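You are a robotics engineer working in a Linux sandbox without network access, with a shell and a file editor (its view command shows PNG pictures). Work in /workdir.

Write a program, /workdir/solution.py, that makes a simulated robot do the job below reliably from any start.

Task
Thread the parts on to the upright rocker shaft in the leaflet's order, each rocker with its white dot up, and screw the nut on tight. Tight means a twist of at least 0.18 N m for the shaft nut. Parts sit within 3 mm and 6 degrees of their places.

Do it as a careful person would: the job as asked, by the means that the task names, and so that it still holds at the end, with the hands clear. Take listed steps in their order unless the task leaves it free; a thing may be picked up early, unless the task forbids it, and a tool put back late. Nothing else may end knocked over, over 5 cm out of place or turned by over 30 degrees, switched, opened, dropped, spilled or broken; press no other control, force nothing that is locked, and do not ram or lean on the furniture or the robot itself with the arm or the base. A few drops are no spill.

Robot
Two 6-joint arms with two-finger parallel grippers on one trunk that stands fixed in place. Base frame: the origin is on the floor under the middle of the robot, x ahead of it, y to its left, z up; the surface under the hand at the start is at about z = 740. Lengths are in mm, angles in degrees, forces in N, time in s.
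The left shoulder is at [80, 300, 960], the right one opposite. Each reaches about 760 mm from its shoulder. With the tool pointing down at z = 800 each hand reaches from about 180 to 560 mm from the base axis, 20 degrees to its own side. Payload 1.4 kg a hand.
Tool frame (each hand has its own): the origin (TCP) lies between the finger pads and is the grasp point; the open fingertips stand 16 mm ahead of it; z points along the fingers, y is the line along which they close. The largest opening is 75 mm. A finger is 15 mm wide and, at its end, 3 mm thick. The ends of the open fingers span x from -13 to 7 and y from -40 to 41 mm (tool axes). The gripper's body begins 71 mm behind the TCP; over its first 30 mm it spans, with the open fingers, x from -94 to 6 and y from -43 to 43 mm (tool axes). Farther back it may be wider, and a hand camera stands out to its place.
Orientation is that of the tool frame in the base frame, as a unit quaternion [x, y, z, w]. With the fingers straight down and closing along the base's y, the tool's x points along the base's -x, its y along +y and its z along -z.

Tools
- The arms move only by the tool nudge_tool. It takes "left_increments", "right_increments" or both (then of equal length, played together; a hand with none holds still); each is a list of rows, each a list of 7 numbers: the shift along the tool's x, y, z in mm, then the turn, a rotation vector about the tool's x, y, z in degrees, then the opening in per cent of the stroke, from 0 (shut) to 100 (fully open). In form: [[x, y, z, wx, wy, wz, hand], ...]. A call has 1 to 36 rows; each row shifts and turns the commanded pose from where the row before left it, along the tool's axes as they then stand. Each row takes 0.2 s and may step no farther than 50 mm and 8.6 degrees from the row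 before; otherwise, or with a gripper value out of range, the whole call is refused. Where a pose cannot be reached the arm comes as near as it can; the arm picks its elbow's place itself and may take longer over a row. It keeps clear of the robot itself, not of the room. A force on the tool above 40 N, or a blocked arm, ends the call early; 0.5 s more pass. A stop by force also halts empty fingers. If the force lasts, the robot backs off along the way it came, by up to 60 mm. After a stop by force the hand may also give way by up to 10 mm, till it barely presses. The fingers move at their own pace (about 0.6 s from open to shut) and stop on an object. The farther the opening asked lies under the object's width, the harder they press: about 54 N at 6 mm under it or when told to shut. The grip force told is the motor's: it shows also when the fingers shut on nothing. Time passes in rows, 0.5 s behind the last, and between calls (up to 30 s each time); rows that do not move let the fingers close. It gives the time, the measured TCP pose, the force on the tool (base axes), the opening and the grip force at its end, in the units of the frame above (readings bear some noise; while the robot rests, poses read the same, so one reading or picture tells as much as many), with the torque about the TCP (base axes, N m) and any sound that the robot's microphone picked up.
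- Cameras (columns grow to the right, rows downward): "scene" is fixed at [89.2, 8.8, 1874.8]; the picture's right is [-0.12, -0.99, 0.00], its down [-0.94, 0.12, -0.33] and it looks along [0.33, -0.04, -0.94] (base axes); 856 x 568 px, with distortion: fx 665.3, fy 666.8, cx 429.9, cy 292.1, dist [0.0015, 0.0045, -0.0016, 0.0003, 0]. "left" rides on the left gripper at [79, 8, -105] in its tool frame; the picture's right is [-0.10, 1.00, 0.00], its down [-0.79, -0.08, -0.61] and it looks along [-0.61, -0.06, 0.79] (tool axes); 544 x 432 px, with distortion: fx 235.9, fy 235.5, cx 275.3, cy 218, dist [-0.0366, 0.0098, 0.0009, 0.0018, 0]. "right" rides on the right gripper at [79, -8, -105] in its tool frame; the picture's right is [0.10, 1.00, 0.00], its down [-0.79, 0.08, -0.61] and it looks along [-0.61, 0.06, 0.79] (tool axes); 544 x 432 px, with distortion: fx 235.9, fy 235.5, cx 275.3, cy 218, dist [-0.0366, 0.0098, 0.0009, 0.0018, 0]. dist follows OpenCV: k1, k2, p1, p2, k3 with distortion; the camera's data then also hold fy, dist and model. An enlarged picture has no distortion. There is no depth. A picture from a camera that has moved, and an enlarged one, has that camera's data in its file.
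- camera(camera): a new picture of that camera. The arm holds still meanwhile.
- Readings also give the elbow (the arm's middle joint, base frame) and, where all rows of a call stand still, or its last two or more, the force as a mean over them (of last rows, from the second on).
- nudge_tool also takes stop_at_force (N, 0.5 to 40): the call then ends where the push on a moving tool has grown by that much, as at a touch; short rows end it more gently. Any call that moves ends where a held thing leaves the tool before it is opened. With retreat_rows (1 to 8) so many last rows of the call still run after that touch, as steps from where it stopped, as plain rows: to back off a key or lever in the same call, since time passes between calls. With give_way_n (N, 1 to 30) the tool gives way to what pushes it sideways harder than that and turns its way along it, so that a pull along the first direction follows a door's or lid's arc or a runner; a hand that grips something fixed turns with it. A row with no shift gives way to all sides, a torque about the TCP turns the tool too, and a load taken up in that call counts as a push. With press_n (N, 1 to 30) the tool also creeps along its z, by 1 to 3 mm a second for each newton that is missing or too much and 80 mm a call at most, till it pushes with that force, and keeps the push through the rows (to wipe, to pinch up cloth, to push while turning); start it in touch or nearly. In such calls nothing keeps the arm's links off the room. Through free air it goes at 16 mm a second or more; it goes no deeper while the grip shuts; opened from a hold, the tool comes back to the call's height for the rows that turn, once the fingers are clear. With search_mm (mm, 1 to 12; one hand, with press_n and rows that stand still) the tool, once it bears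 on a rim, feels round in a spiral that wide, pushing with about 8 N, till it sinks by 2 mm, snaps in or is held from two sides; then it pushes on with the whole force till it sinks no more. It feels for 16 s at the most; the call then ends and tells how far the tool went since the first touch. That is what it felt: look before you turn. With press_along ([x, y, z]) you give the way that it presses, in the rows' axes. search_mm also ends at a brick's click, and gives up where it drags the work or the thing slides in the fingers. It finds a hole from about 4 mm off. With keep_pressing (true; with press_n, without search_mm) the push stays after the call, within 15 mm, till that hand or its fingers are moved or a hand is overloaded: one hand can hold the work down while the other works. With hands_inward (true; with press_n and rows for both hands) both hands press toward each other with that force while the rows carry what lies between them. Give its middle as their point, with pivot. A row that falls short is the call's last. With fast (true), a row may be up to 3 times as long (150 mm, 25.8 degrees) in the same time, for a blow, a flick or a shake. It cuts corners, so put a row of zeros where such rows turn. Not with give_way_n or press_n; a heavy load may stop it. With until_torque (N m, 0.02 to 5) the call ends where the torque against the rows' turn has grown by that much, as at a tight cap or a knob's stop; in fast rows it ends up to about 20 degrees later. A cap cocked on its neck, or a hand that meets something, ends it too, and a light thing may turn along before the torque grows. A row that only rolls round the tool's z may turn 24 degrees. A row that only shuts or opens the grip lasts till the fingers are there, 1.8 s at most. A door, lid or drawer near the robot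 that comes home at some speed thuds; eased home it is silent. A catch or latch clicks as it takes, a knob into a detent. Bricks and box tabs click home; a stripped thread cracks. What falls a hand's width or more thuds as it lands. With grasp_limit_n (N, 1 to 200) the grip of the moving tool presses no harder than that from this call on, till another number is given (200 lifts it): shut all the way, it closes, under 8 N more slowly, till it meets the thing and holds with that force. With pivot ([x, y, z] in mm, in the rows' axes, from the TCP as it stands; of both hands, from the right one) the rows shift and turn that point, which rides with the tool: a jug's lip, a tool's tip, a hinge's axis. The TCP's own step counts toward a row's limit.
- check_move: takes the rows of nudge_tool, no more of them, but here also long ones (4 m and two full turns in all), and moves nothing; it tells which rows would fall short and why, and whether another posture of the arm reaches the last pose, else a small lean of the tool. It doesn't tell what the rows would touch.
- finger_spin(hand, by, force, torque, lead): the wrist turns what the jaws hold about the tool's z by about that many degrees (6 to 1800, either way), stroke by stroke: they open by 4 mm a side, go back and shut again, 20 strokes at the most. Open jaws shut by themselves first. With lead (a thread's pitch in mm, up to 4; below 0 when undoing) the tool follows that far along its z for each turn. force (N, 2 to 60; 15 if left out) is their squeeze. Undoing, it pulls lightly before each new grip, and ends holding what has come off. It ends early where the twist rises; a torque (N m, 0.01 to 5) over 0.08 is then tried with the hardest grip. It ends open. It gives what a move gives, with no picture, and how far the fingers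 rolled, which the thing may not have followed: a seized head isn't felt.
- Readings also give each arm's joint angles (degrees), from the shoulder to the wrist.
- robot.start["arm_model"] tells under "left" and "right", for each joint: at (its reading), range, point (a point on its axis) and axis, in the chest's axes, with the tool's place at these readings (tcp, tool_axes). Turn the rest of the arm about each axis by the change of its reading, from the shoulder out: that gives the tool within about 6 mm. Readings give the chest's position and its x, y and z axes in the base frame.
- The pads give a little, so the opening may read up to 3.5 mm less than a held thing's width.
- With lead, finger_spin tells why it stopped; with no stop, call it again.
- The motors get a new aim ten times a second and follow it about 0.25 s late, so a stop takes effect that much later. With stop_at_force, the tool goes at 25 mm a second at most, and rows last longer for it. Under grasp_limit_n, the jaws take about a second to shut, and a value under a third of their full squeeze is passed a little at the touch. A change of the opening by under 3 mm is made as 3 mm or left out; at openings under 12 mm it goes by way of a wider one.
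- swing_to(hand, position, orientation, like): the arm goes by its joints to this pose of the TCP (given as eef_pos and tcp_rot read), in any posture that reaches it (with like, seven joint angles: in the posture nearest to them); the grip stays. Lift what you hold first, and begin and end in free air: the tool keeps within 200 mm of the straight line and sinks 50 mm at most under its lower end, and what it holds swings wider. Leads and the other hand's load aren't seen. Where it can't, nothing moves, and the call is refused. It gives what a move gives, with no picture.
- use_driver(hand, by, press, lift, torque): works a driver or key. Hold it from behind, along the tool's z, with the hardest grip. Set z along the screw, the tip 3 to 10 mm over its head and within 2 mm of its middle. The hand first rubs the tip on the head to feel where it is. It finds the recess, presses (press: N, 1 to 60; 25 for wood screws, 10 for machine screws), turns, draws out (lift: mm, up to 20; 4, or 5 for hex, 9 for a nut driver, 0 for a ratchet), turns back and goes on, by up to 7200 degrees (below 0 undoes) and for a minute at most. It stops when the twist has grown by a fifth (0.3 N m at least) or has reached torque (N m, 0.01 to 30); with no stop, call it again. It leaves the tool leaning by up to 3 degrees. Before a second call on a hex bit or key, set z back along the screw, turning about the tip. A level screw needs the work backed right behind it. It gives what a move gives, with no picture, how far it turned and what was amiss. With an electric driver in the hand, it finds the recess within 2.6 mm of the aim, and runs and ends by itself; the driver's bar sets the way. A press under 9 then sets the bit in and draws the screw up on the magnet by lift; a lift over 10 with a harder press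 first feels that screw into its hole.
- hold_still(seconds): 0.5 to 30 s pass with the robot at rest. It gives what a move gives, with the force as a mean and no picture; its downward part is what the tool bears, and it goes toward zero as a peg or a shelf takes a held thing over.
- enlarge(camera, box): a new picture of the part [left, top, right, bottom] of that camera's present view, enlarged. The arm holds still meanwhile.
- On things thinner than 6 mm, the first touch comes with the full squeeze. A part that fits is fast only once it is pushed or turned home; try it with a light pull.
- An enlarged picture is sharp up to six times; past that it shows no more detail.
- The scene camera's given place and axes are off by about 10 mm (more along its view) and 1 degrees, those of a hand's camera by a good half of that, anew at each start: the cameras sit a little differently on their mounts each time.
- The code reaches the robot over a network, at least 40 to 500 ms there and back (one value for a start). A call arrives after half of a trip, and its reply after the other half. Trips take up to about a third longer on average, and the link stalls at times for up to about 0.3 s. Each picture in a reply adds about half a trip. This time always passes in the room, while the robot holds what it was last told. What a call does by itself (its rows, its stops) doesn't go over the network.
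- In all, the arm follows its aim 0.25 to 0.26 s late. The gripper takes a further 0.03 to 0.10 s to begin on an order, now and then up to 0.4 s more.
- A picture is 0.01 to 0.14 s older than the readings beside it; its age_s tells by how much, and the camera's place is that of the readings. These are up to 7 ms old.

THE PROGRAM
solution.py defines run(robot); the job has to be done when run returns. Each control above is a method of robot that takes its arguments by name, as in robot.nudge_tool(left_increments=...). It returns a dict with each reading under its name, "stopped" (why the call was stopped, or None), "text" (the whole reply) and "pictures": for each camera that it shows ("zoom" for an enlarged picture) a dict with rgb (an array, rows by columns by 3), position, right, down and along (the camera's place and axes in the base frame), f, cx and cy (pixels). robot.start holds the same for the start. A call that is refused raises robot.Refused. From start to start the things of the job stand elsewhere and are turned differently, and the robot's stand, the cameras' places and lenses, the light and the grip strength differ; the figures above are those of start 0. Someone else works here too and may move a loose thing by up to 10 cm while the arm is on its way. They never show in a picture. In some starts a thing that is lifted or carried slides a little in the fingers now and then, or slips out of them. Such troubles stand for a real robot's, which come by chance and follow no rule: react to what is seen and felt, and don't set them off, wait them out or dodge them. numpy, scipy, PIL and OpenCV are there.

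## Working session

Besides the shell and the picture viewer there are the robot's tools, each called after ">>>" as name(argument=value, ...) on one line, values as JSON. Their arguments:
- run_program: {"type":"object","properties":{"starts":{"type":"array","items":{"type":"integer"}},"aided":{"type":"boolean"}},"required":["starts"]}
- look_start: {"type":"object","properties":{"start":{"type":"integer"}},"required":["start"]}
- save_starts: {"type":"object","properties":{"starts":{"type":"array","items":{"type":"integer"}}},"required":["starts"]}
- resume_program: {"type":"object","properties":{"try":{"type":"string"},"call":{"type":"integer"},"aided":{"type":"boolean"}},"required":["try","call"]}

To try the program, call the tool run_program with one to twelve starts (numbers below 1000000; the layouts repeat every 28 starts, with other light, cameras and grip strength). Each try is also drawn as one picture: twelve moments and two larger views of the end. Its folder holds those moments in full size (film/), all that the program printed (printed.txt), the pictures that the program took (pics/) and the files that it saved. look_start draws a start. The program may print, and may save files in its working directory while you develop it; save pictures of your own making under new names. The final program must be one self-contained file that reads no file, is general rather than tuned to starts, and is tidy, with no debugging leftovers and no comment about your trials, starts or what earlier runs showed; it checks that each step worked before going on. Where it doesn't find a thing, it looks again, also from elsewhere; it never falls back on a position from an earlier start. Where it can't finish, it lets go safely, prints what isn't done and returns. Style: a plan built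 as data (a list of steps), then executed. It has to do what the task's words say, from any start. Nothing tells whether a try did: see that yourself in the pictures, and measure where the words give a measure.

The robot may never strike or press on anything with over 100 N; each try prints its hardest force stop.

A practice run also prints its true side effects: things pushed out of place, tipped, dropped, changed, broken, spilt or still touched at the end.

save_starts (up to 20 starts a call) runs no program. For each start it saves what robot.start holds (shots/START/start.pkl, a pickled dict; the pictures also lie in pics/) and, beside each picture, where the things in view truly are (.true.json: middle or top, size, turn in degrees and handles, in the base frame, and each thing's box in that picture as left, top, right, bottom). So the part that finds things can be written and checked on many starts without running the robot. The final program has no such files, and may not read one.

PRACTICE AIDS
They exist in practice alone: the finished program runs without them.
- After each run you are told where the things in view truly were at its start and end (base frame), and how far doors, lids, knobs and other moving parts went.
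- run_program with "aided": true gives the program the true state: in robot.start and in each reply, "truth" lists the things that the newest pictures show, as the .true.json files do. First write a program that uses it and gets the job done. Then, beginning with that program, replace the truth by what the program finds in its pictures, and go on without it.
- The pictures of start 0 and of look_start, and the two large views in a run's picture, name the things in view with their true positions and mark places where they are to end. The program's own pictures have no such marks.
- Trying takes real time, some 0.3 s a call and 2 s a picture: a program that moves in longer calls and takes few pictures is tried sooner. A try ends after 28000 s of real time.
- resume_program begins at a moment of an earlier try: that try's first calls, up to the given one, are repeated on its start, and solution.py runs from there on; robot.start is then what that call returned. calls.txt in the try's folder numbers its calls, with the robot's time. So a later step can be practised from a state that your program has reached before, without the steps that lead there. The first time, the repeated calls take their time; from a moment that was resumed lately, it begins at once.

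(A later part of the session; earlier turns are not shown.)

View /workdir/view/m0.png

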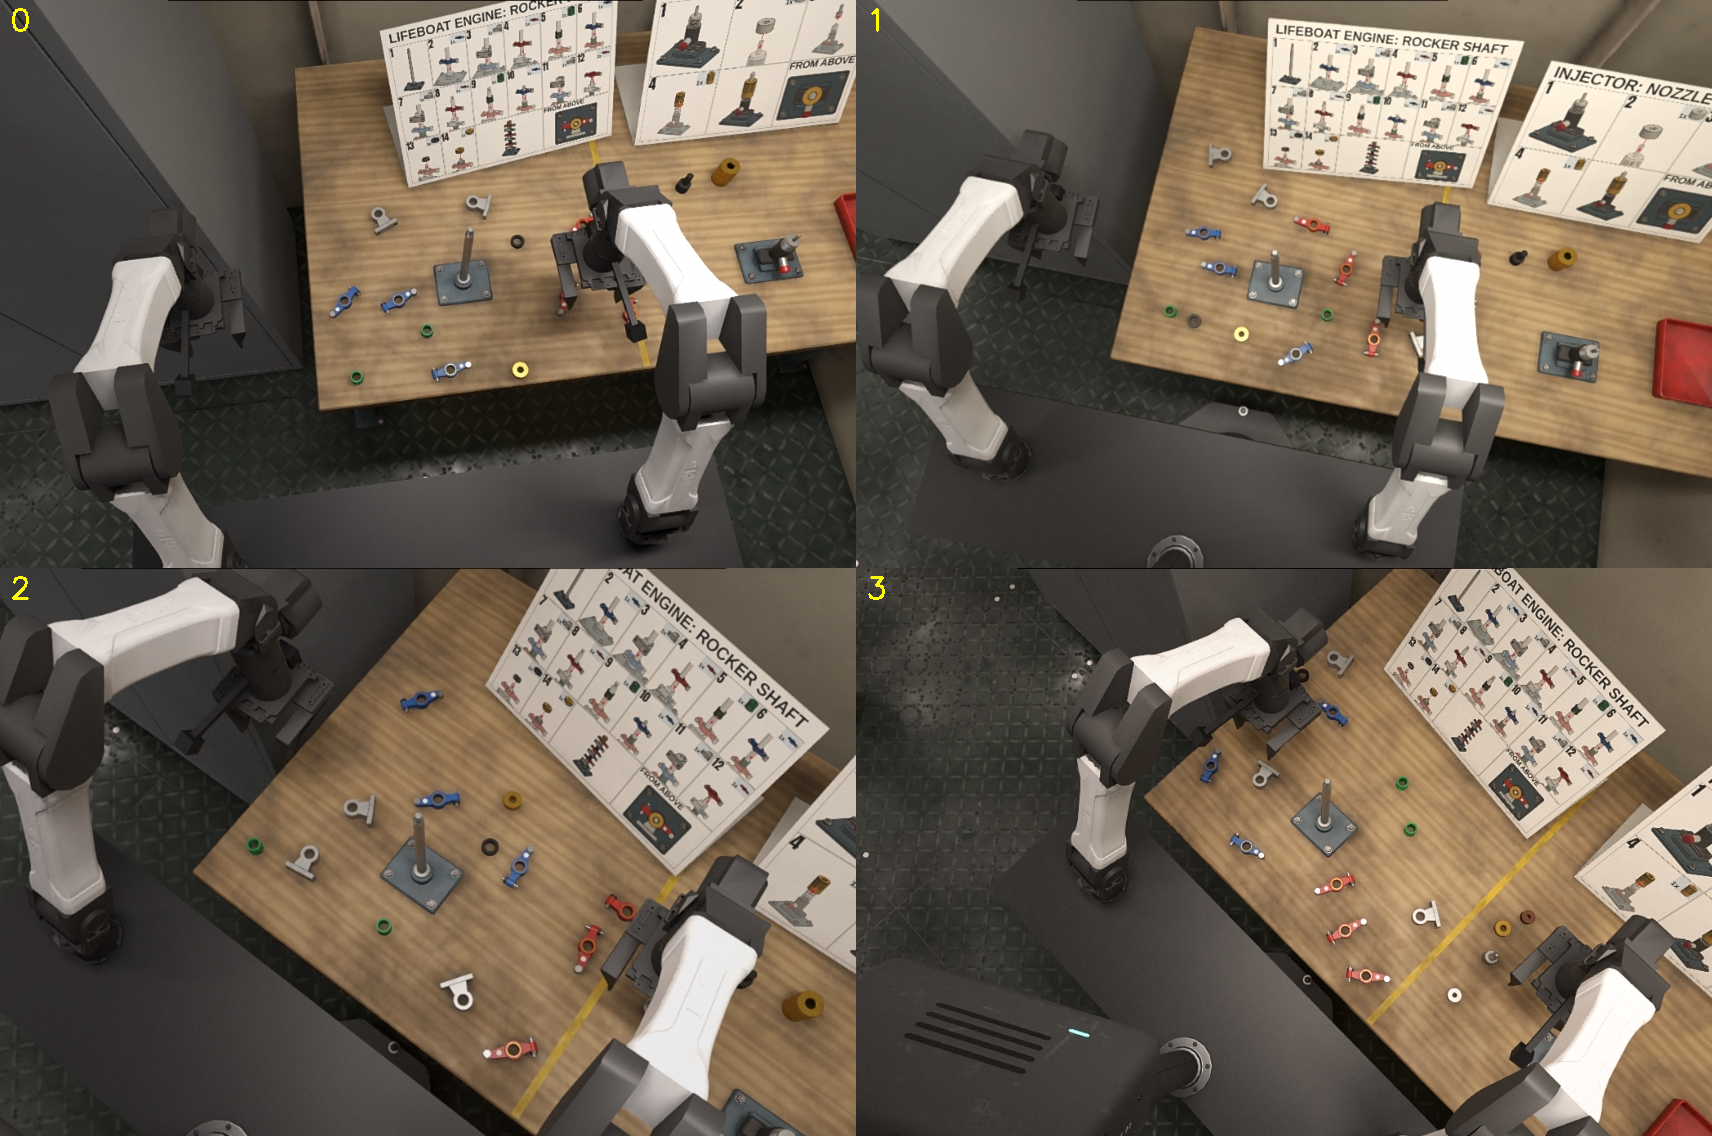

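View /workdir/view/m20.png

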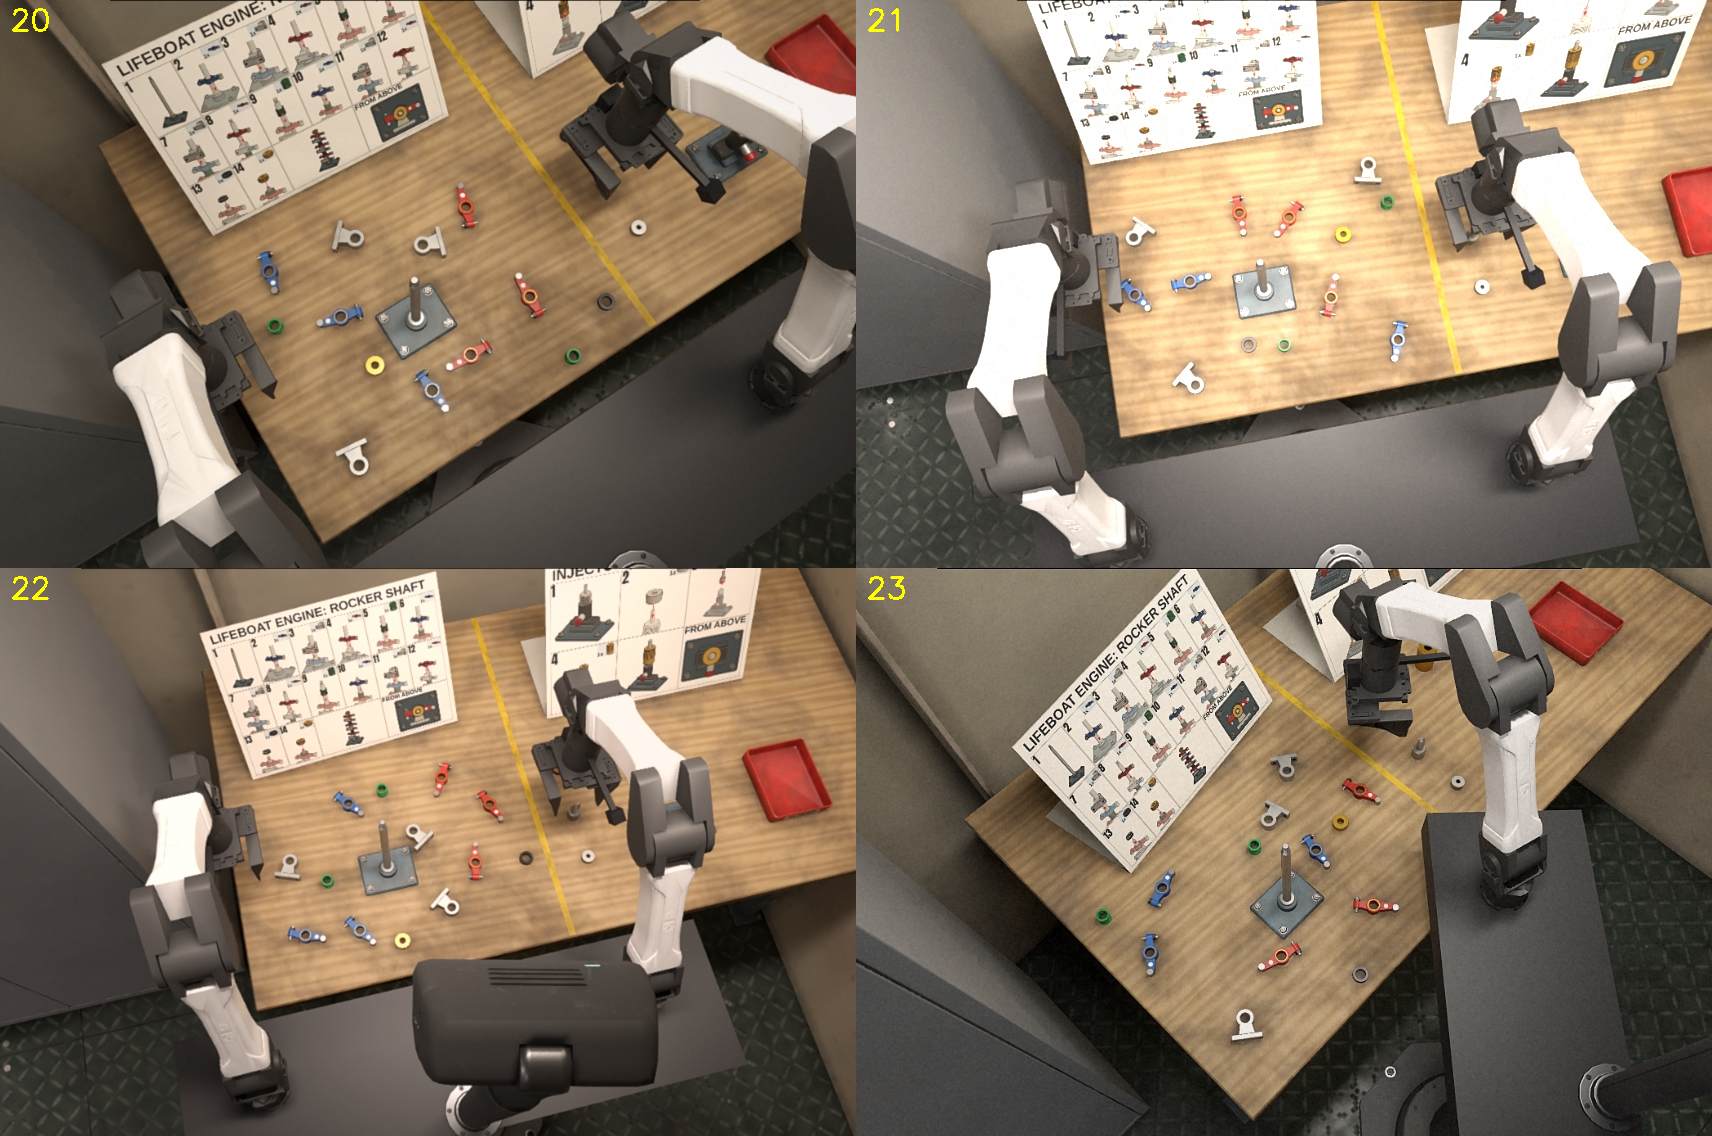

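```bash
cd /workdir; cat > solution.py <<'E'
def run(robot):
    for box in ([370,0,630,190],[380,20,520,120],[490,0,630,100],[390,110,530,195],[490,85,630,175],[420,215,520,315],[320,270,440,350],[350,185,500,250],[410,350,540,390]):
        r=robot.enlarge(camera="scene",box=box)
        print(r["text"], {k:(v if k!='rgb' else v.shape) for k,v in r["pictures"]["zoom"].items()})
    r=robot.enlarge(camera="right",box=[130,50,310,220])
    print(r["text"], {k:(v if k!='rgb' else v.shape) for k,v in r["pictures"]["zoom"].items()})
    r=robot.nudge_tool(right_increments=[[0,0,-20,0,0,0,100]]*2)
    print(r["text"]); print({k:v for k,v in r.items() if k not in('text','pictures')}, r['pictures'].keys())
    r=robot.camera(camera="right")
    print(r["text"]); print({k:v for k,v in r.items() if k not in('text','pictures')}, r['pictures'].keys())
    r=robot.check_move(right_increments=[[0,0,-20,0,0,0,100],[-500,0,0,0,0,0,100]])
    print(r)
    print(dir(robot))
E
```

```text
(no output)
```

>>> run_program(starts=[0], aided=true)

```text
start 0: the program ran to its end; ended at 3 s after 13 calls; force stops 0; side effects: none; picture: runs/004_start0/film.png
truly, at the start (base frame, mm): inlet rocker middle [346.0, -67.0, 747.0], turned -80.0 degrees; shaft pedestal middle [657.0, -161.0, 749.0], turned -23.0 degrees; exhaust rocker middle [399.0, -400.0, 747.0], turned 170.0 degrees; spacer spring middle [352.0, 98.0, 750.0], turned -87.0 degrees; inlet rocker middle [493.0, 109.0, 747.0], turned 135.0 degrees; shaft pedestal middle [484.0, -419.0, 749.0], turned -110.0 degrees; exhaust rocker middle [451.0, -292.0, 747.0], turned 150.0 degrees; spacer spring middle [420.0, -33.0, 750.0], turned -115.0 degrees; inlet rocker middle [486.0, 9.0, 747.0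], turned -66.0 degrees; shaft pedestal middle [649.0, 25.0, 749.0], turned -65.0 degrees; exhaust rocker middle [587.0, -348.0, 747.0], turned 113.0 degrees; end collar middle [573.0, -224.0, 744.0], turned 168.0 degrees; shaft nut middle [329.0, -185.0, 747.0], turned -61.0 degrees; new spacer middle [445.0, -480.0, 746.0], turned 90.0 degrees; new nozzle middle [535.0, -480.0, 767.0], turned 90.0 degrees; right spares cupboard door middle [579.0, 538.0, 920.0], turned to 0.0 degrees (shut 0.0, open 105.0)
truly, at the end (base frame, mm): inlet rocker middle [346.0, -67.0, 747.0], turned -80.0 degrees; shaft pedestal middle [657.0, -161.0, 749.0], turned -23.0 degrees; exhaust rocker middle [399.0, -400.0, 747.0], turned 170.0 degrees; spacer spring middle [352.0, 98.0, 750.0], turned -87.0 degrees; inlet rocker middle [493.0, 109.0, 747.0], turned 135.0 degrees; shaft pedestal middle [484.0, -419.0, 749.0], turned -110.0 degrees; exhaust rocker middle [451.0, -292.0, 747.0], turned 150.0 degrees; spacer spring middle [420.0, -33.0, 750.0], turned -115.0 degrees; inlet rocker middle [486.0, 9.0, 747.0], turned -66.0 degrees; shaft pedestal middle [649.0, 25.0, 749.0], turned -65.0 degrees; exhaust rocker middle [587.0, -348.0, 747.0], turned 113.0 degrees; end collar middle [573.0, -224.0, 744.0], turned 168.0 degrees; shaft nut middle [329.0, -185.0, 747.0], turned -61.0 degrees; new spacer middle [445.0, -480.0, 746.0], turned 90.0 degrees; new nozzle middle [535.0, -480.0, 767.0], turned 90.0 degrees; right spares cupboard door middle [579.0, 538.0, 920.0], turned to 0.0 degrees (shut 0.0, open 105.0)
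truly, parts that move: right spares cupboard door turns from 0 (shut) to 105 (open) degrees: 0 at the start, 0 to 0 on the way, 0 at the end
.0, 14.0], 'yaw': 170.0, 'tilt': 0, 'foot_top_z': [740.0, 754.0]}, {'name': 'spacer spring', 'centre': [352.0, 98.0, 750.0], 'size': [22.0, 22.0, 20.0], 'yaw': -87.0, 'tilt': 0, 'foot_top_z': [740.0, 760.0]}, {'name': 'inlet rocker', 'centre': [493.0, 109.0, 747.0], 'size': [71.0, 27.0, 14.0], 'yaw': 135.0, 'tilt': 0, 'foot_top_z': [740.0, 754.0]}, {'name': 'shaft pedestal', 'centre': [484.0, -419.0, 749.0], 'size': [48.0, 46.0, 18.0], 'yaw': -110.0, 'tilt': 0, 'foot_top_z': [740.0, 758.0]}, {'name': 'exhaust rocker', 'centre': [451.0, -292.0, 747.0], 'size': [75.0, 27.0, 14.0], 'yaw': 150.0, 'tilt': 0, 'foot_top_z': [740.0, 754.0]}, {'name': 'spacer spring', 'centre': [420.0, -33.0, 750.0], 'size': [22.0, 22.0, 20.0], 'yaw': -115.0, 'tilt': 0, 'foot_top_z': [740.0, 760.0]}, {'name': 'inlet rocker', 'centre': [486.0, 9.0, 747.0], 'size': [71.0, 27.0, 14.0], 'yaw': -66.0, 'tilt': 0, 'foot_top_z': [740.0, 754.0]}, {'name': 'shaft pedestal', 'centre': [649.0, 25.0, 749.0], 'size': [48.0, 46.0, 18.0], 'yaw': -65.0, 'tilt': 0, 'foot_top_z': [740.0, 758.0]}, {'name': 'exhaust rocker', 'centre': [587.0, -348.0, 747.0], 'size': [75.0, 27.0, 14.0], 'yaw': 113.0, 'tilt': 0, 'foot_top_z': [740.0, 754.0]}, {'name': 'end collar', 'centre': [573.0, -224.0, 744.0], 'size': [26.0, 26.0, 8.0], 'yaw': 168.0, 'tilt': 0, 'foot_top_z': [740.0, 748.0]}, {'name': 'shaft nut', 'centre': [329.0, -185.0, 747.0], 'size': [28.0, 28.0, 14.0], 'yaw': -61.0, 'tilt': 0, 'foot_top_z': [740.0, 754.0]}, {'name': 'new spacer', 'centre': [445.0, -480.0, 746.0], 'size': [24.0, 24.0, 12.0], 'yaw': 90.0, 'tilt': 0, 'foot_top_z': [740.0, 752.0]}, {'name': 'new nozzle', 'centre':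 [535.0, -480.0, 767.0], 'size': [24.0, 24.0, 54.0], 'yaw': 90.0, 'tilt': 0, 'foot_top_z': [740.0, 794.0]}, {'name': 'right spares cupboard door', 'centre': [579.0, 538.0, 920.0], 'handles': [[530.0, 704.0, 1050.0]], 'moves': 'turns', 'axis': [0.0, 0.0, 1.0], 'pivot': [570.0, 326.0, 920.0], 'now': 0.0, 'shut_open': [0.0, 105.0]}], 'pictures': {}}
['Refused', '__class__', '__copy__', '__deepcopy__', '__delattr__', '__dict__', '__dir__', '__doc__', '__eq__', '__firstlineno__', '__format__', '__ge__', '__getattr__', '__getattribute__', '__getstate__', '__gt__', '__hash__', '__init__', '__init_subclass__', '__le__', '__lt__', '__module__', '__ne__', '__new__', '__reduce__', '__reduce_ex__', '__repr__', '__setattr__', '__sizeof__', '__static_attributes__', '__str__', '__subclasshook__', '__weakref__', '_answer', '_n', 'start']
```

```bash
cd /workdir; ls -R runs/004_start0; cut -c1-900 runs/004_start0/printed.txt | tail -60; cat runs/004_start0/calls.txt
```

```text
runs/004_start0:
calls.txt
film
film.png
pics
printed.txt
solution.py

runs/004_start0/film:
00_0s.png
01_0s.png
02_0s.png
03_0s.png
04_0s.png
05_0s.png
06_3s.png
07_3s.png
08_3s.png
09_3s.png
10_3s.png
11_3s.png

runs/004_start0/pics:
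000_left.json
000_left.png
000_right.json
000_right.png
000_scene.json
000_scene.png
001_zoom.json
001_zoom.png
002_zoom.json
002_zoom.png
003_zoom.json
003_zoom.png
004_zoom.json
004_zoom.png
005_zoom.json
005_zoom.png
006_zoom.json
006_zoom.png
007_zoom.json
007_zoom.png
008_zoom.json
008_zoom.png
009_zoom.json
009_zoom.png
010_zoom.json
010_zoom.png
012_right.json
012_right.png
3.01 times; it has an f, cx and cy of its own {'position': array([  89.2,    8.8, 1874.8]), 'right': array([-0.1248, -0.9922,  0.    ]), 'down': array([-0.9353,  0.1177, -0.3338]), 'along': array([ 0.3312, -0.0417, -0.9426]), 'f': 2003.5, 'cx': 217.1, 'cy': 874.6, 'age_s': 0.049, 'rgb': (569, 856, 3)}
5.72 times; it has an f, cx and cy of its own {'position': array([  89.2,    8.8, 1874.8]), 'right': array([-0.1248, -0.9922,  0.    ]), 'down': array([-0.9353,  0.1177, -0.3338]), 'along': array([ 0.3312, -0.0417, -0.9426]), 'f': 3803.4, 'cx': 313.2, 'cy': 1548.4, 'age_s': 0.043, 'rgb': (569, 856, 3)}
5.73 times; it has an f, cx and cy of its own {'position': array([  89.2,    8.8, 1874.8]), 'right': array([-0.1248, -0.9922,  0.    ]), 'down': array([-0.9353,  0.1177, -0.3338]), 'along': array([ 0.3312, -0.0417, -0.9426]), 'f': 3812.7, 'cx': -316.5, 'cy': 1664.4, 'age_s': 0.024, 'rgb': (569, 856, 3)}
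6.12 times; it has an f, cx and cy of its own {'position': array([  89.2,    8.8, 1874.8]), 'right': array([-0.1248, -0.9922,  0.    ]), 'down': array([-0.9353,  0.1177, -0.3338]), 'along': array([ 0.3312, -0.0417, -0.9426]), 'f': 4070.2, 'cx': 244.0, 'cy': 1135.1, 'age_s': 0.041, 'rgb': (569, 856, 3)}
6.12 times; it has an f, cx and cy of its own {'position': array([  89.2,    8.8, 1874.8]), 'right': array([-0.1248, -0.9922,  0.    ]), 'down': array([-0.9353,  0.1177, -0.3338]), 'along': array([ 0.3312, -0.0417, -0.9426]), 'f': 4072.6, 'cx': -367.7, 'cy': 1272.2, 'age_s': 0.045, 'rgb': (569, 856, 3)}
5.70 times; it has an f, cx and cy of its own {'position': array([  89.2,    8.8, 1874.8]), 'right': array([-0.1248, -0.9922,  0.    ]), 'down': array([-0.9353,  0.1177, -0.3338]), 'along': array([ 0.3312, -0.0417, -0.9426]), 'f': 3794.0, 'cx': 199.2, 'cy': 438.2, 'age_s': 0.049, 'rgb': (569, 856, 3)}
7.12 times; it has an f, cx and cy of its own {'position': array([  89.2,    8.8, 1874.8]), 'right': array([-0.1248, -0.9922,  0.    ]), 'down': array([-0.9353,  0.1177, -0.3338]), 'along': array([ 0.3312, -0.0417, -0.9426]), 'f': 4735.7, 'cx': 783.3, 'cy': 156.7, 'age_s': 0.053, 'rgb': (569, 856, 3)}
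5.71 times; it has an f, cx and cy of its own {'position': array([  89.2,    8.8, 1874.8]), 'right': array([-0.1248, -0.9922,  0.    ]), 'down': array([-0.9353,  0.1177, -0.3338]), 'along': array([ 0.3312, -0.0417, -0.9426]), 'f': 3797.9, 'cx': 455.8, 'cy': 708.9, 'age_s': 0.024, 'rgb': (569, 856, 3)}
6.58 times; it has an f, cx and cy of its own {'position': array([  89.2,    8.8, 1874.8]), 'right': array([-0.1248, -0.9922,  0.    ]), 'down': array([-0.9353,  0.1177, -0.3338]), 'along': array([ 0.3312, -0.0417, -0.9426]), 'f': 4379.2, 'cx': 130.9, 'cy': -227.6, 'age_s': 0.028, 'rgb': (569, 856, 3)}
2.48 times; it has an f, cx and cy of its own {'position': array([ 317.4, -308.8,  989.6]), 'right': array([-0.1087,  0.9941, -0.0069]), 'down': array([0.7868, 0.0903, 0.6106]), 'along': array([ 0.6076,  0.0609, -0.792 ]), 'f': 584.6, 'cx': 414.4, 'cy': 430.1, 'age_s': 0.035, 'rgb': (435, 544, 3)}
time: 2.7
left_eef_pos: [397.3, 303.2, 884.8]
left_tcp_rot: [0.0, 1.0, 0.002, 0.001]
left_contact_force: [-0.4, 1.2, 0.3]
left_torque: [-0.01, 0.01, 0.0]
left_opening: 74.9
left_gripper_force: 0.1
left_joint angles: [-0.3, 26.7, 0.0, 93.3, 59.9, 90.3, -0.3]
left_elbow: [199.1, 301.1, 1196.0]
right_eef_pos: [395.1, -299.4, 918.5]
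right_tcp_rot: [-0.005, 1.0, -0.003, -0.008]
right_contact_force: [-0.7, -0.3, -2.4]
right_torque: [-0.01, -0.07, 0.01]
right_opening: 74.9
right_gripper_force: 0.1
right_joint angles: [0.3, 25.5, 0.0, 87.4, 68.0, 90.4, -0.2]
right_elbow: [194.1, -299.1, 1197.9]
right joints allow a turn about the tool's z of: [120.0, -120.0]
chest position: [-0.0, 0.2, 959.9]
chest axes: [[1.0, 0.0, 0.0], [0.0, 1.0, 0.0], [0.0, 0.0, 1.0]]
{'stopped': None, 'time': 2.7, 'left_eef_pos': [397.3, 303.2, 884.8], 'left_tcp_rot': [0.0, 1.0, 0.002, 0.001], 'left_contact_force': [-0.4, 1.2, 0.3], 'left_torque': [-0.01, 0.01, 0.0], 'left_opening': 74.9, 'left_gripper_force': 0.1, 'left_joint angles': [-0.3, 26.7, 0.0, 93.3, 59.9, 90.3, -0.3], 'left_elbow': [199.1, 301.1, 1196.0], 'right_eef_pos': [395.1, -299.4, 918.5], 'right_tcp_rot': [-0.005, 1.0, -0.003, -0.008], 'right_contact_force': [-0.7, -0.3, -2.4], 'right_torque': [-0.01, -0.07, 0.01], 'right_opening': 74.9, 'right_gripper_force': 0.1, 'right_joint angles': [0.3, 25.5, 0.0, 87.4, 68.0, 90.4, -0.2], 'right_elbow': [194.1, -299.1, 1197.9], "right joints allow a turn about the tool's z of": [120.0, -120.0], 'chest position': [-0.0, 0.2, 959.9], 'chest axes': [[1.0, 0.0, 0.0], [0.0, 1.0, 0.0], [0.0, 0.0, 1.0]], 'truth': [{'name': 'inlet rocker', 'centre': [346.0, -67.0, 747.
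taken
{'stopped': None, 'taken': '', 'truth': [{'name': 'inlet rocker', 'centre': [346.0, -67.0, 747.0], 'size': [71.0, 27.0, 14.0], 'yaw': -80.0, 'tilt': 0, 'foot_top_z': [740.0, 754.0]}, {'name': 'shaft pedestal', 'centre': [657.0, -161.0, 749.0], 'size': [48.0, 46.0, 18.0], 'yaw': -23.0, 'tilt': 0, 'foot_top_z': [740.0, 758.0]}, {'name': 'exhaust rocker', 'centre': [399.0, -400.0, 747.0], 'size': [75.0, 27.0, 14.0], 'yaw': 170.0, 'tilt': 0, 'foot_top_z': [740.0, 754.0]}, {'name': 'spacer spring', 'centre': [352.0, 98.0, 750.0], 'size': [22.0, 22.0, 20.0], 'yaw': -87.0, 'tilt': 0, 'foot_top_z': [740.0, 760.0]}, {'name': 'inlet rocker', 'centre': [493.0, 109.0, 747.0], 'size': [71.0, 27.0, 14.0], 'yaw': 135.0, 'tilt': 0, 'foot_top_z': [740.0, 754.0]}, {'name': 'shaft pedestal', 'centre': [484.0, -419.0, 749.0], 'size': [48.0, 46.0, 18.0], 'yaw': -110.0, 'tilt': 0, 'foot_top_z': [740.0, 758.0]
{'stopped': None, 'text': 'right hand would fall short: row 2 (row 2: joint 4 at its end (1 is at the shoulder); short by 411.0 mm and 0.0 degrees; no clear posture reaches the last pose from here)', 'right hand would fall short': 'row 2 (row 2: joint 4 at its end (1 is at the shoulder); short by 411.0 mm and 0.0 degrees; no clear posture reaches the last pose from here)', 'truth': [{'name': 'inlet rocker', 'centre': [346.0, -67.0, 747.0], 'size': [71.0, 27.0, 14.0], 'yaw': -80.0, 'tilt': 0, 'foot_top_z': [740.0, 754.0]}, {'name': 'shaft pedestal', 'centre': [657.0, -161.0, 749.0], 'size': [48.0, 46.0, 18.0], 'yaw': -23.0, 'tilt': 0, 'foot_top_z': [740.0, 758.0]}, {'name': 'exhaust rocker', 'centre': [399.0, -400.0, 747.0], 'size': [75.0, 27.0, 14.0], 'yaw': 170.0, 'tilt': 0, 'foot_top_z': [740.0, 754.0]}, {'name': 'spacer spring', 'centre': [352.0, 98.0, 750.0], 'size': [22.0, 22.0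, 20.
['Refused', '__class__', '__copy__', '__deepcopy__', '__delattr__', '__dict__', '__dir__', '__doc__', '__eq__', '__firstlineno__', '__format__', '__ge__', '__getattr__', '__getattribute__', '__getstate__', '__gt__', '__hash__', '__init__', '__init_subclass__', '__le__', '__lt__', '__module__', '__ne__', '__new__', '__reduce__', '__reduce_ex__', '__repr__', '__setattr__', '__sizeof__', '__static_attributes__', '__str__', '__subclasshook__', '__weakref__', '_answer', '_n', 'start']
1 0.1 s enlarge
2 0.2 s enlarge
3 0.4 s enlarge
4 0.6 s enlarge
5 0.8 s enlarge
6 0.9 s enlarge
7 1.1 s enlarge
8 1.3 s enlarge
9 1.4 s enlarge
10 1.6 s enlarge
11 2.7 s nudge_tool
12 2.8 s camera
13 3.0 s check_move
```

View /workdir/runs/004_start0/film.png

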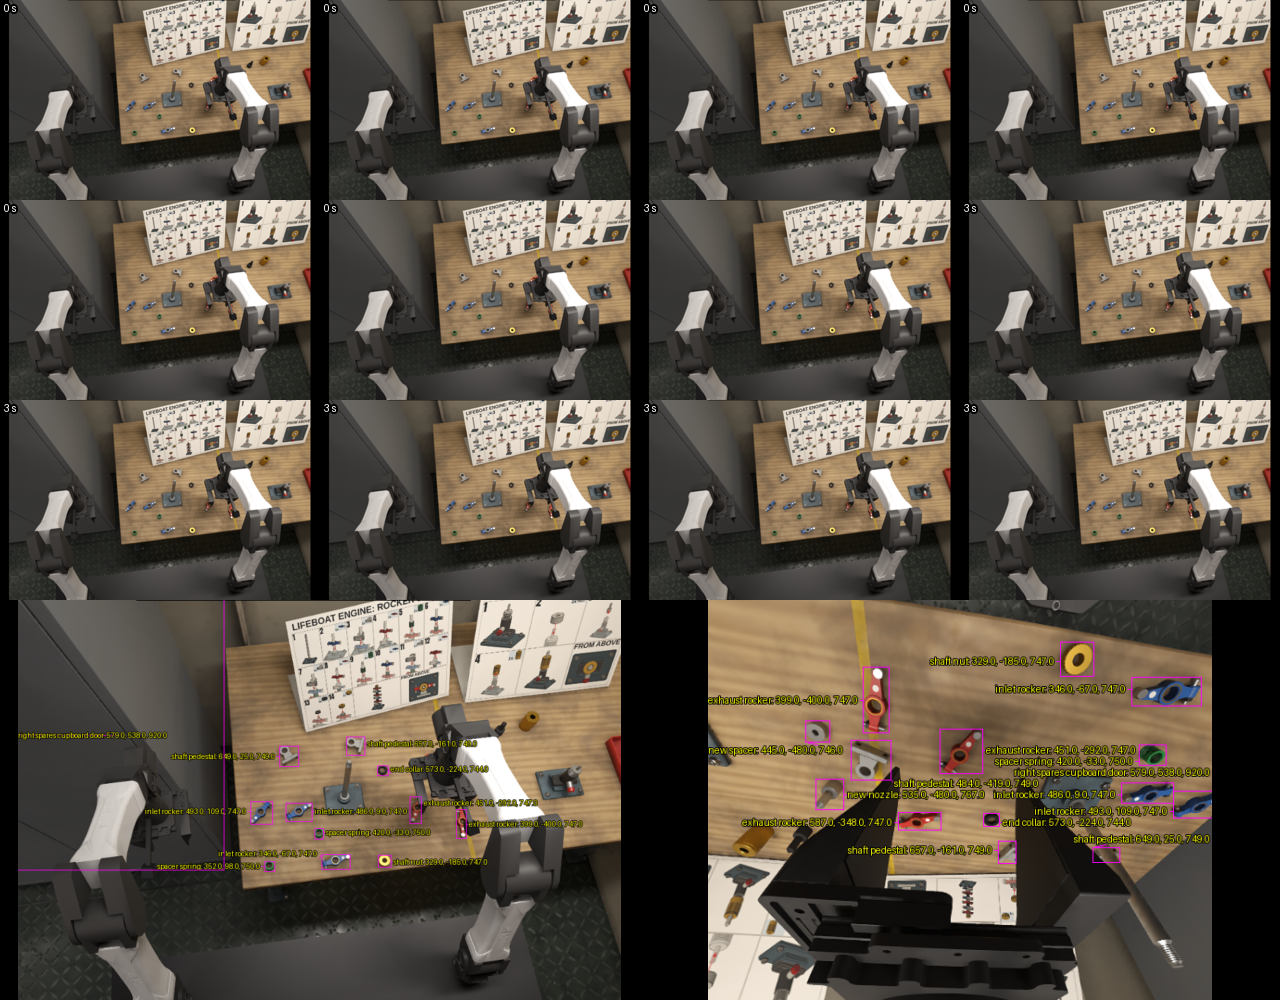

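```bash
cd /workdir; python3 -c "
import cv2,numpy as np
p='runs/004_start0/pics/%03d_zoom.png'
a=[cv2.imread(p%i) for i in range(1,11)]
cv2.imwrite('view/a.png',np.vstack([np.hstack(a[1:3]),np.hstack(a[3:5])]))
cv2.imwrite('view/b.png',np.vstack([np.hstack(a[5:7]),np.hstack(a[7:9])]))
"
```

```text
(no output)
```

View /workdir/view/a.png

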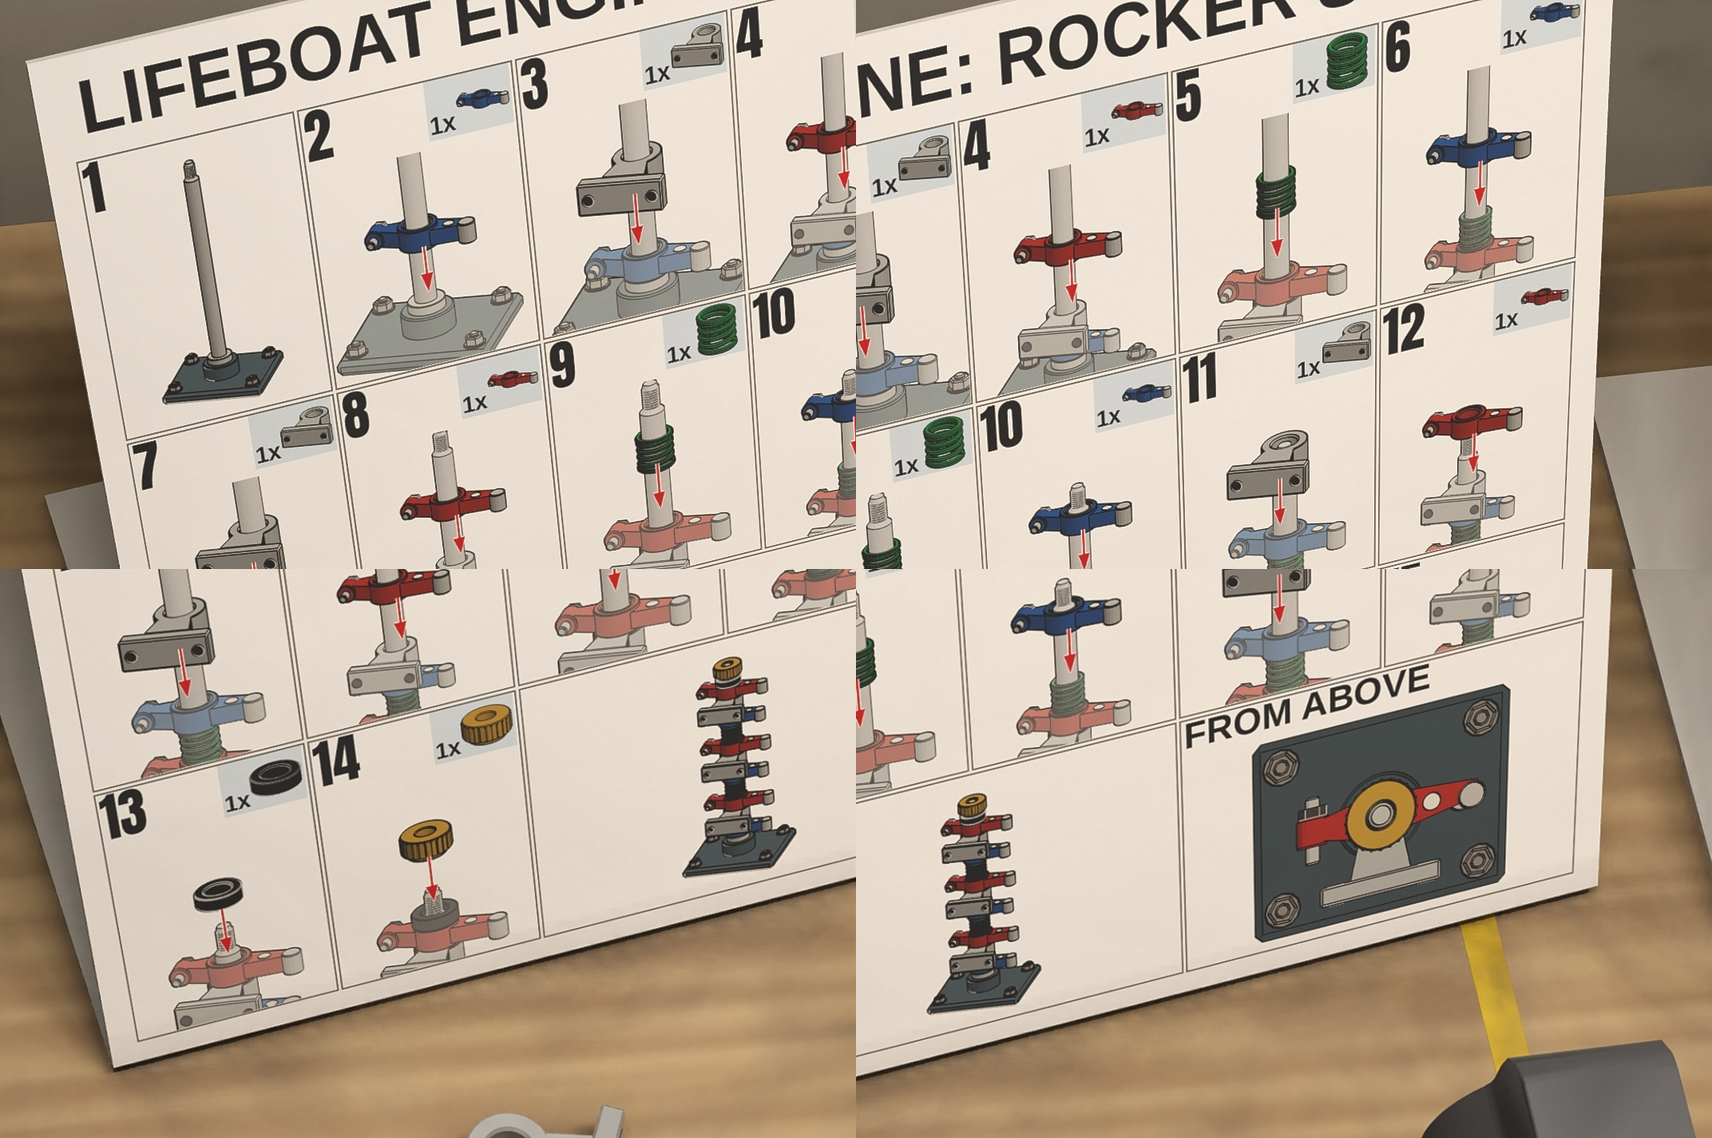

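View /workdir/view/b.png

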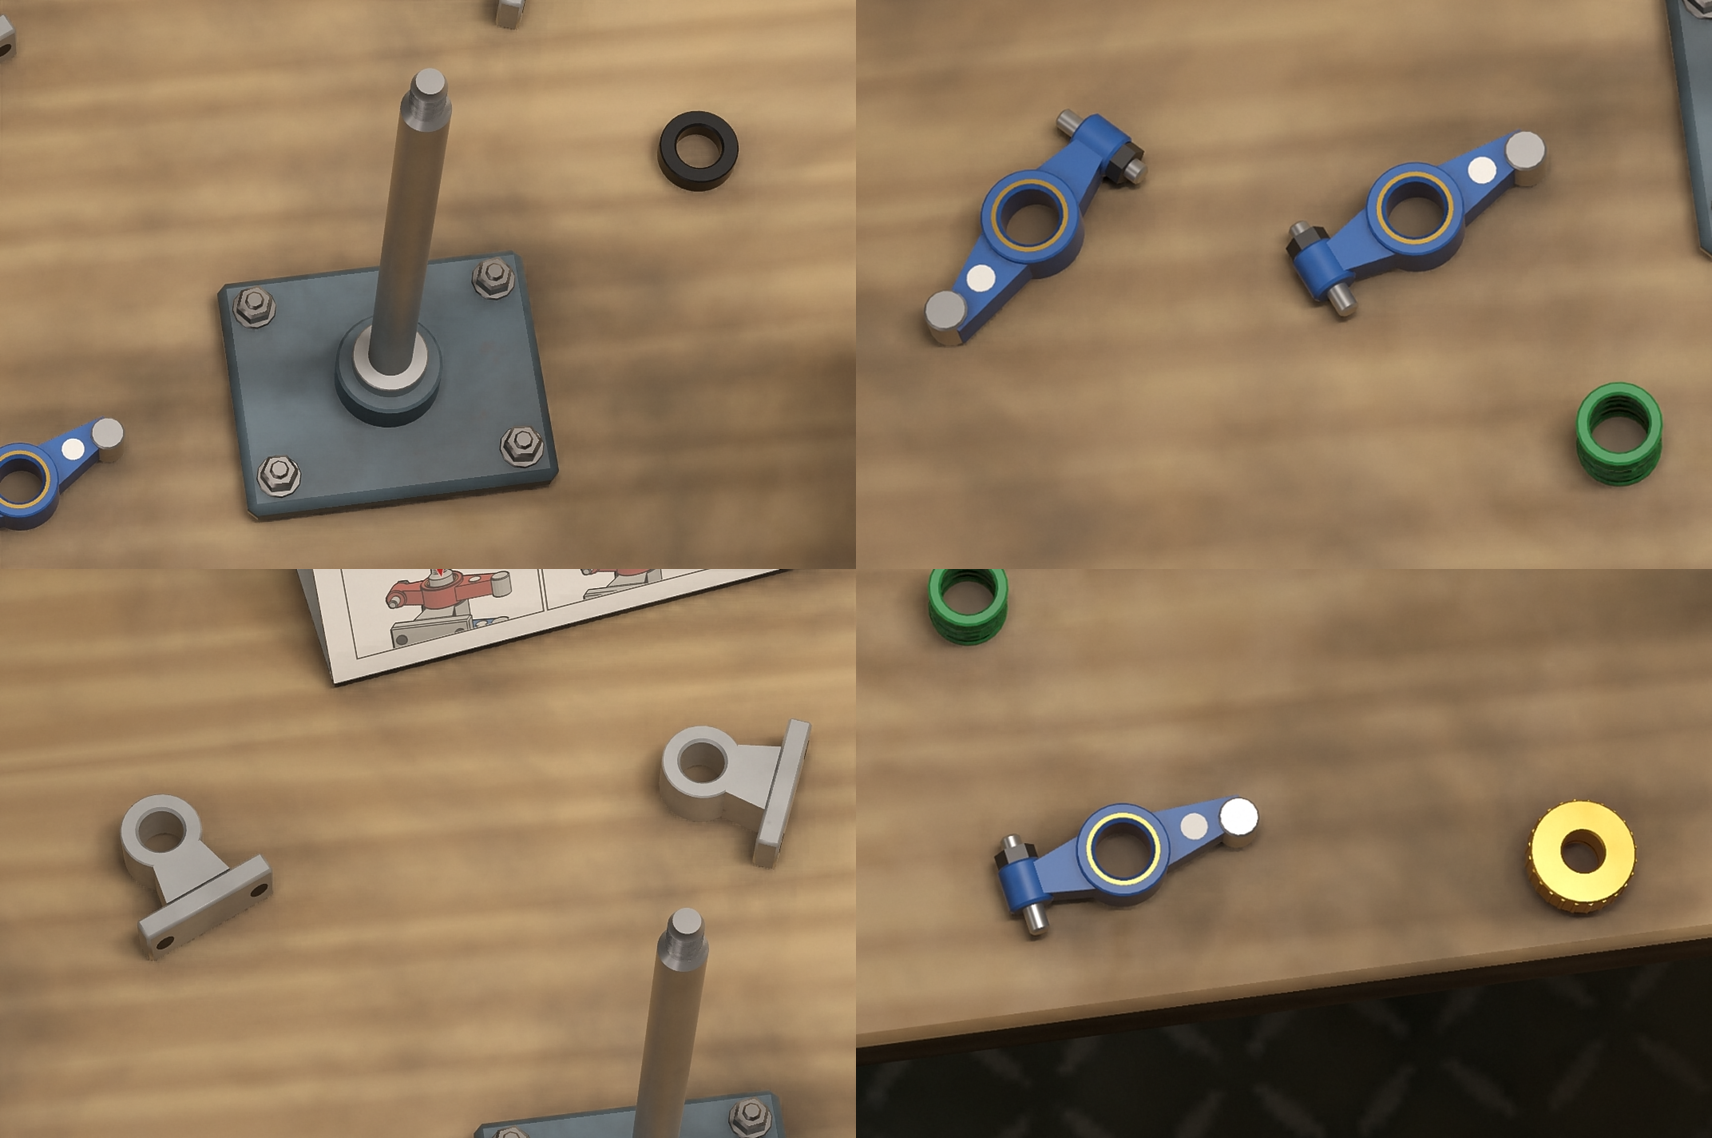

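```bash
cd /workdir
cat > lib0.py <<'E'
import pickle, json, numpy as np, cv2
from scipy.spatial.transform import Rotation as Rot
def load(s): return pickle.load(open(f'/workdir/shots/{s}/start.pkl','rb'))
def truth(s,c='scene'): return json.load(open(f'/workdir/shots/{s}/pics/000_{c}.true.json'))['things']
def proj(p,P):
    R=np.array([p['right'],p['down'],p['along']]); X=(np.asarray(P,float)-p['position'])@R.T
    x=X[...,0]/X[...,2]; y=X[...,1]/X[...,2]
    if 'dist' in p:
        k1,k2,p1,p2,_=p['dist']; r=x*x+y*y; g=1+k1*r+k2*r*r
        x,y=x*g+2*p1*x*y+p2*(r+2*x*x),y*g+p1*(r+2*y*y)+2*p2*x*y
    return np.stack([p['f']*x+p['cx'],p.get('fy',p['f'])*y+p['cy']],-1)
def top(p,z=740,x0=150,x1=850,y0=-650,y1=450,res=2.):
    X,Y=np.meshgrid(np.arange(x1,x0,-res),np.arange(y1,y0,-res),indexing='ij')
    uv=proj(p,np.stack([X,Y,np.full_like(X,z)],-1)).astype(np.float32)
    return cv2.remap(p['rgb'],uv[...,0],uv[...,1],cv2.INTER_LINEAR)
E
python3 - <<'E'
from lib0 import *
ims=[]
for s in range(28):
    im=top(load(s)['pictures']['scene'],res=2.6)[:,:,::-1].copy()
    cv2.putText(im,str(s),(10,30),0,1,(0,255,255),2); ims.append(im)
cv2.imwrite('view/a.png',np.vstack([np.hstack(ims[i:i+4]) for i in range(0,28,4)]))
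E
```

```text
(no output)
```

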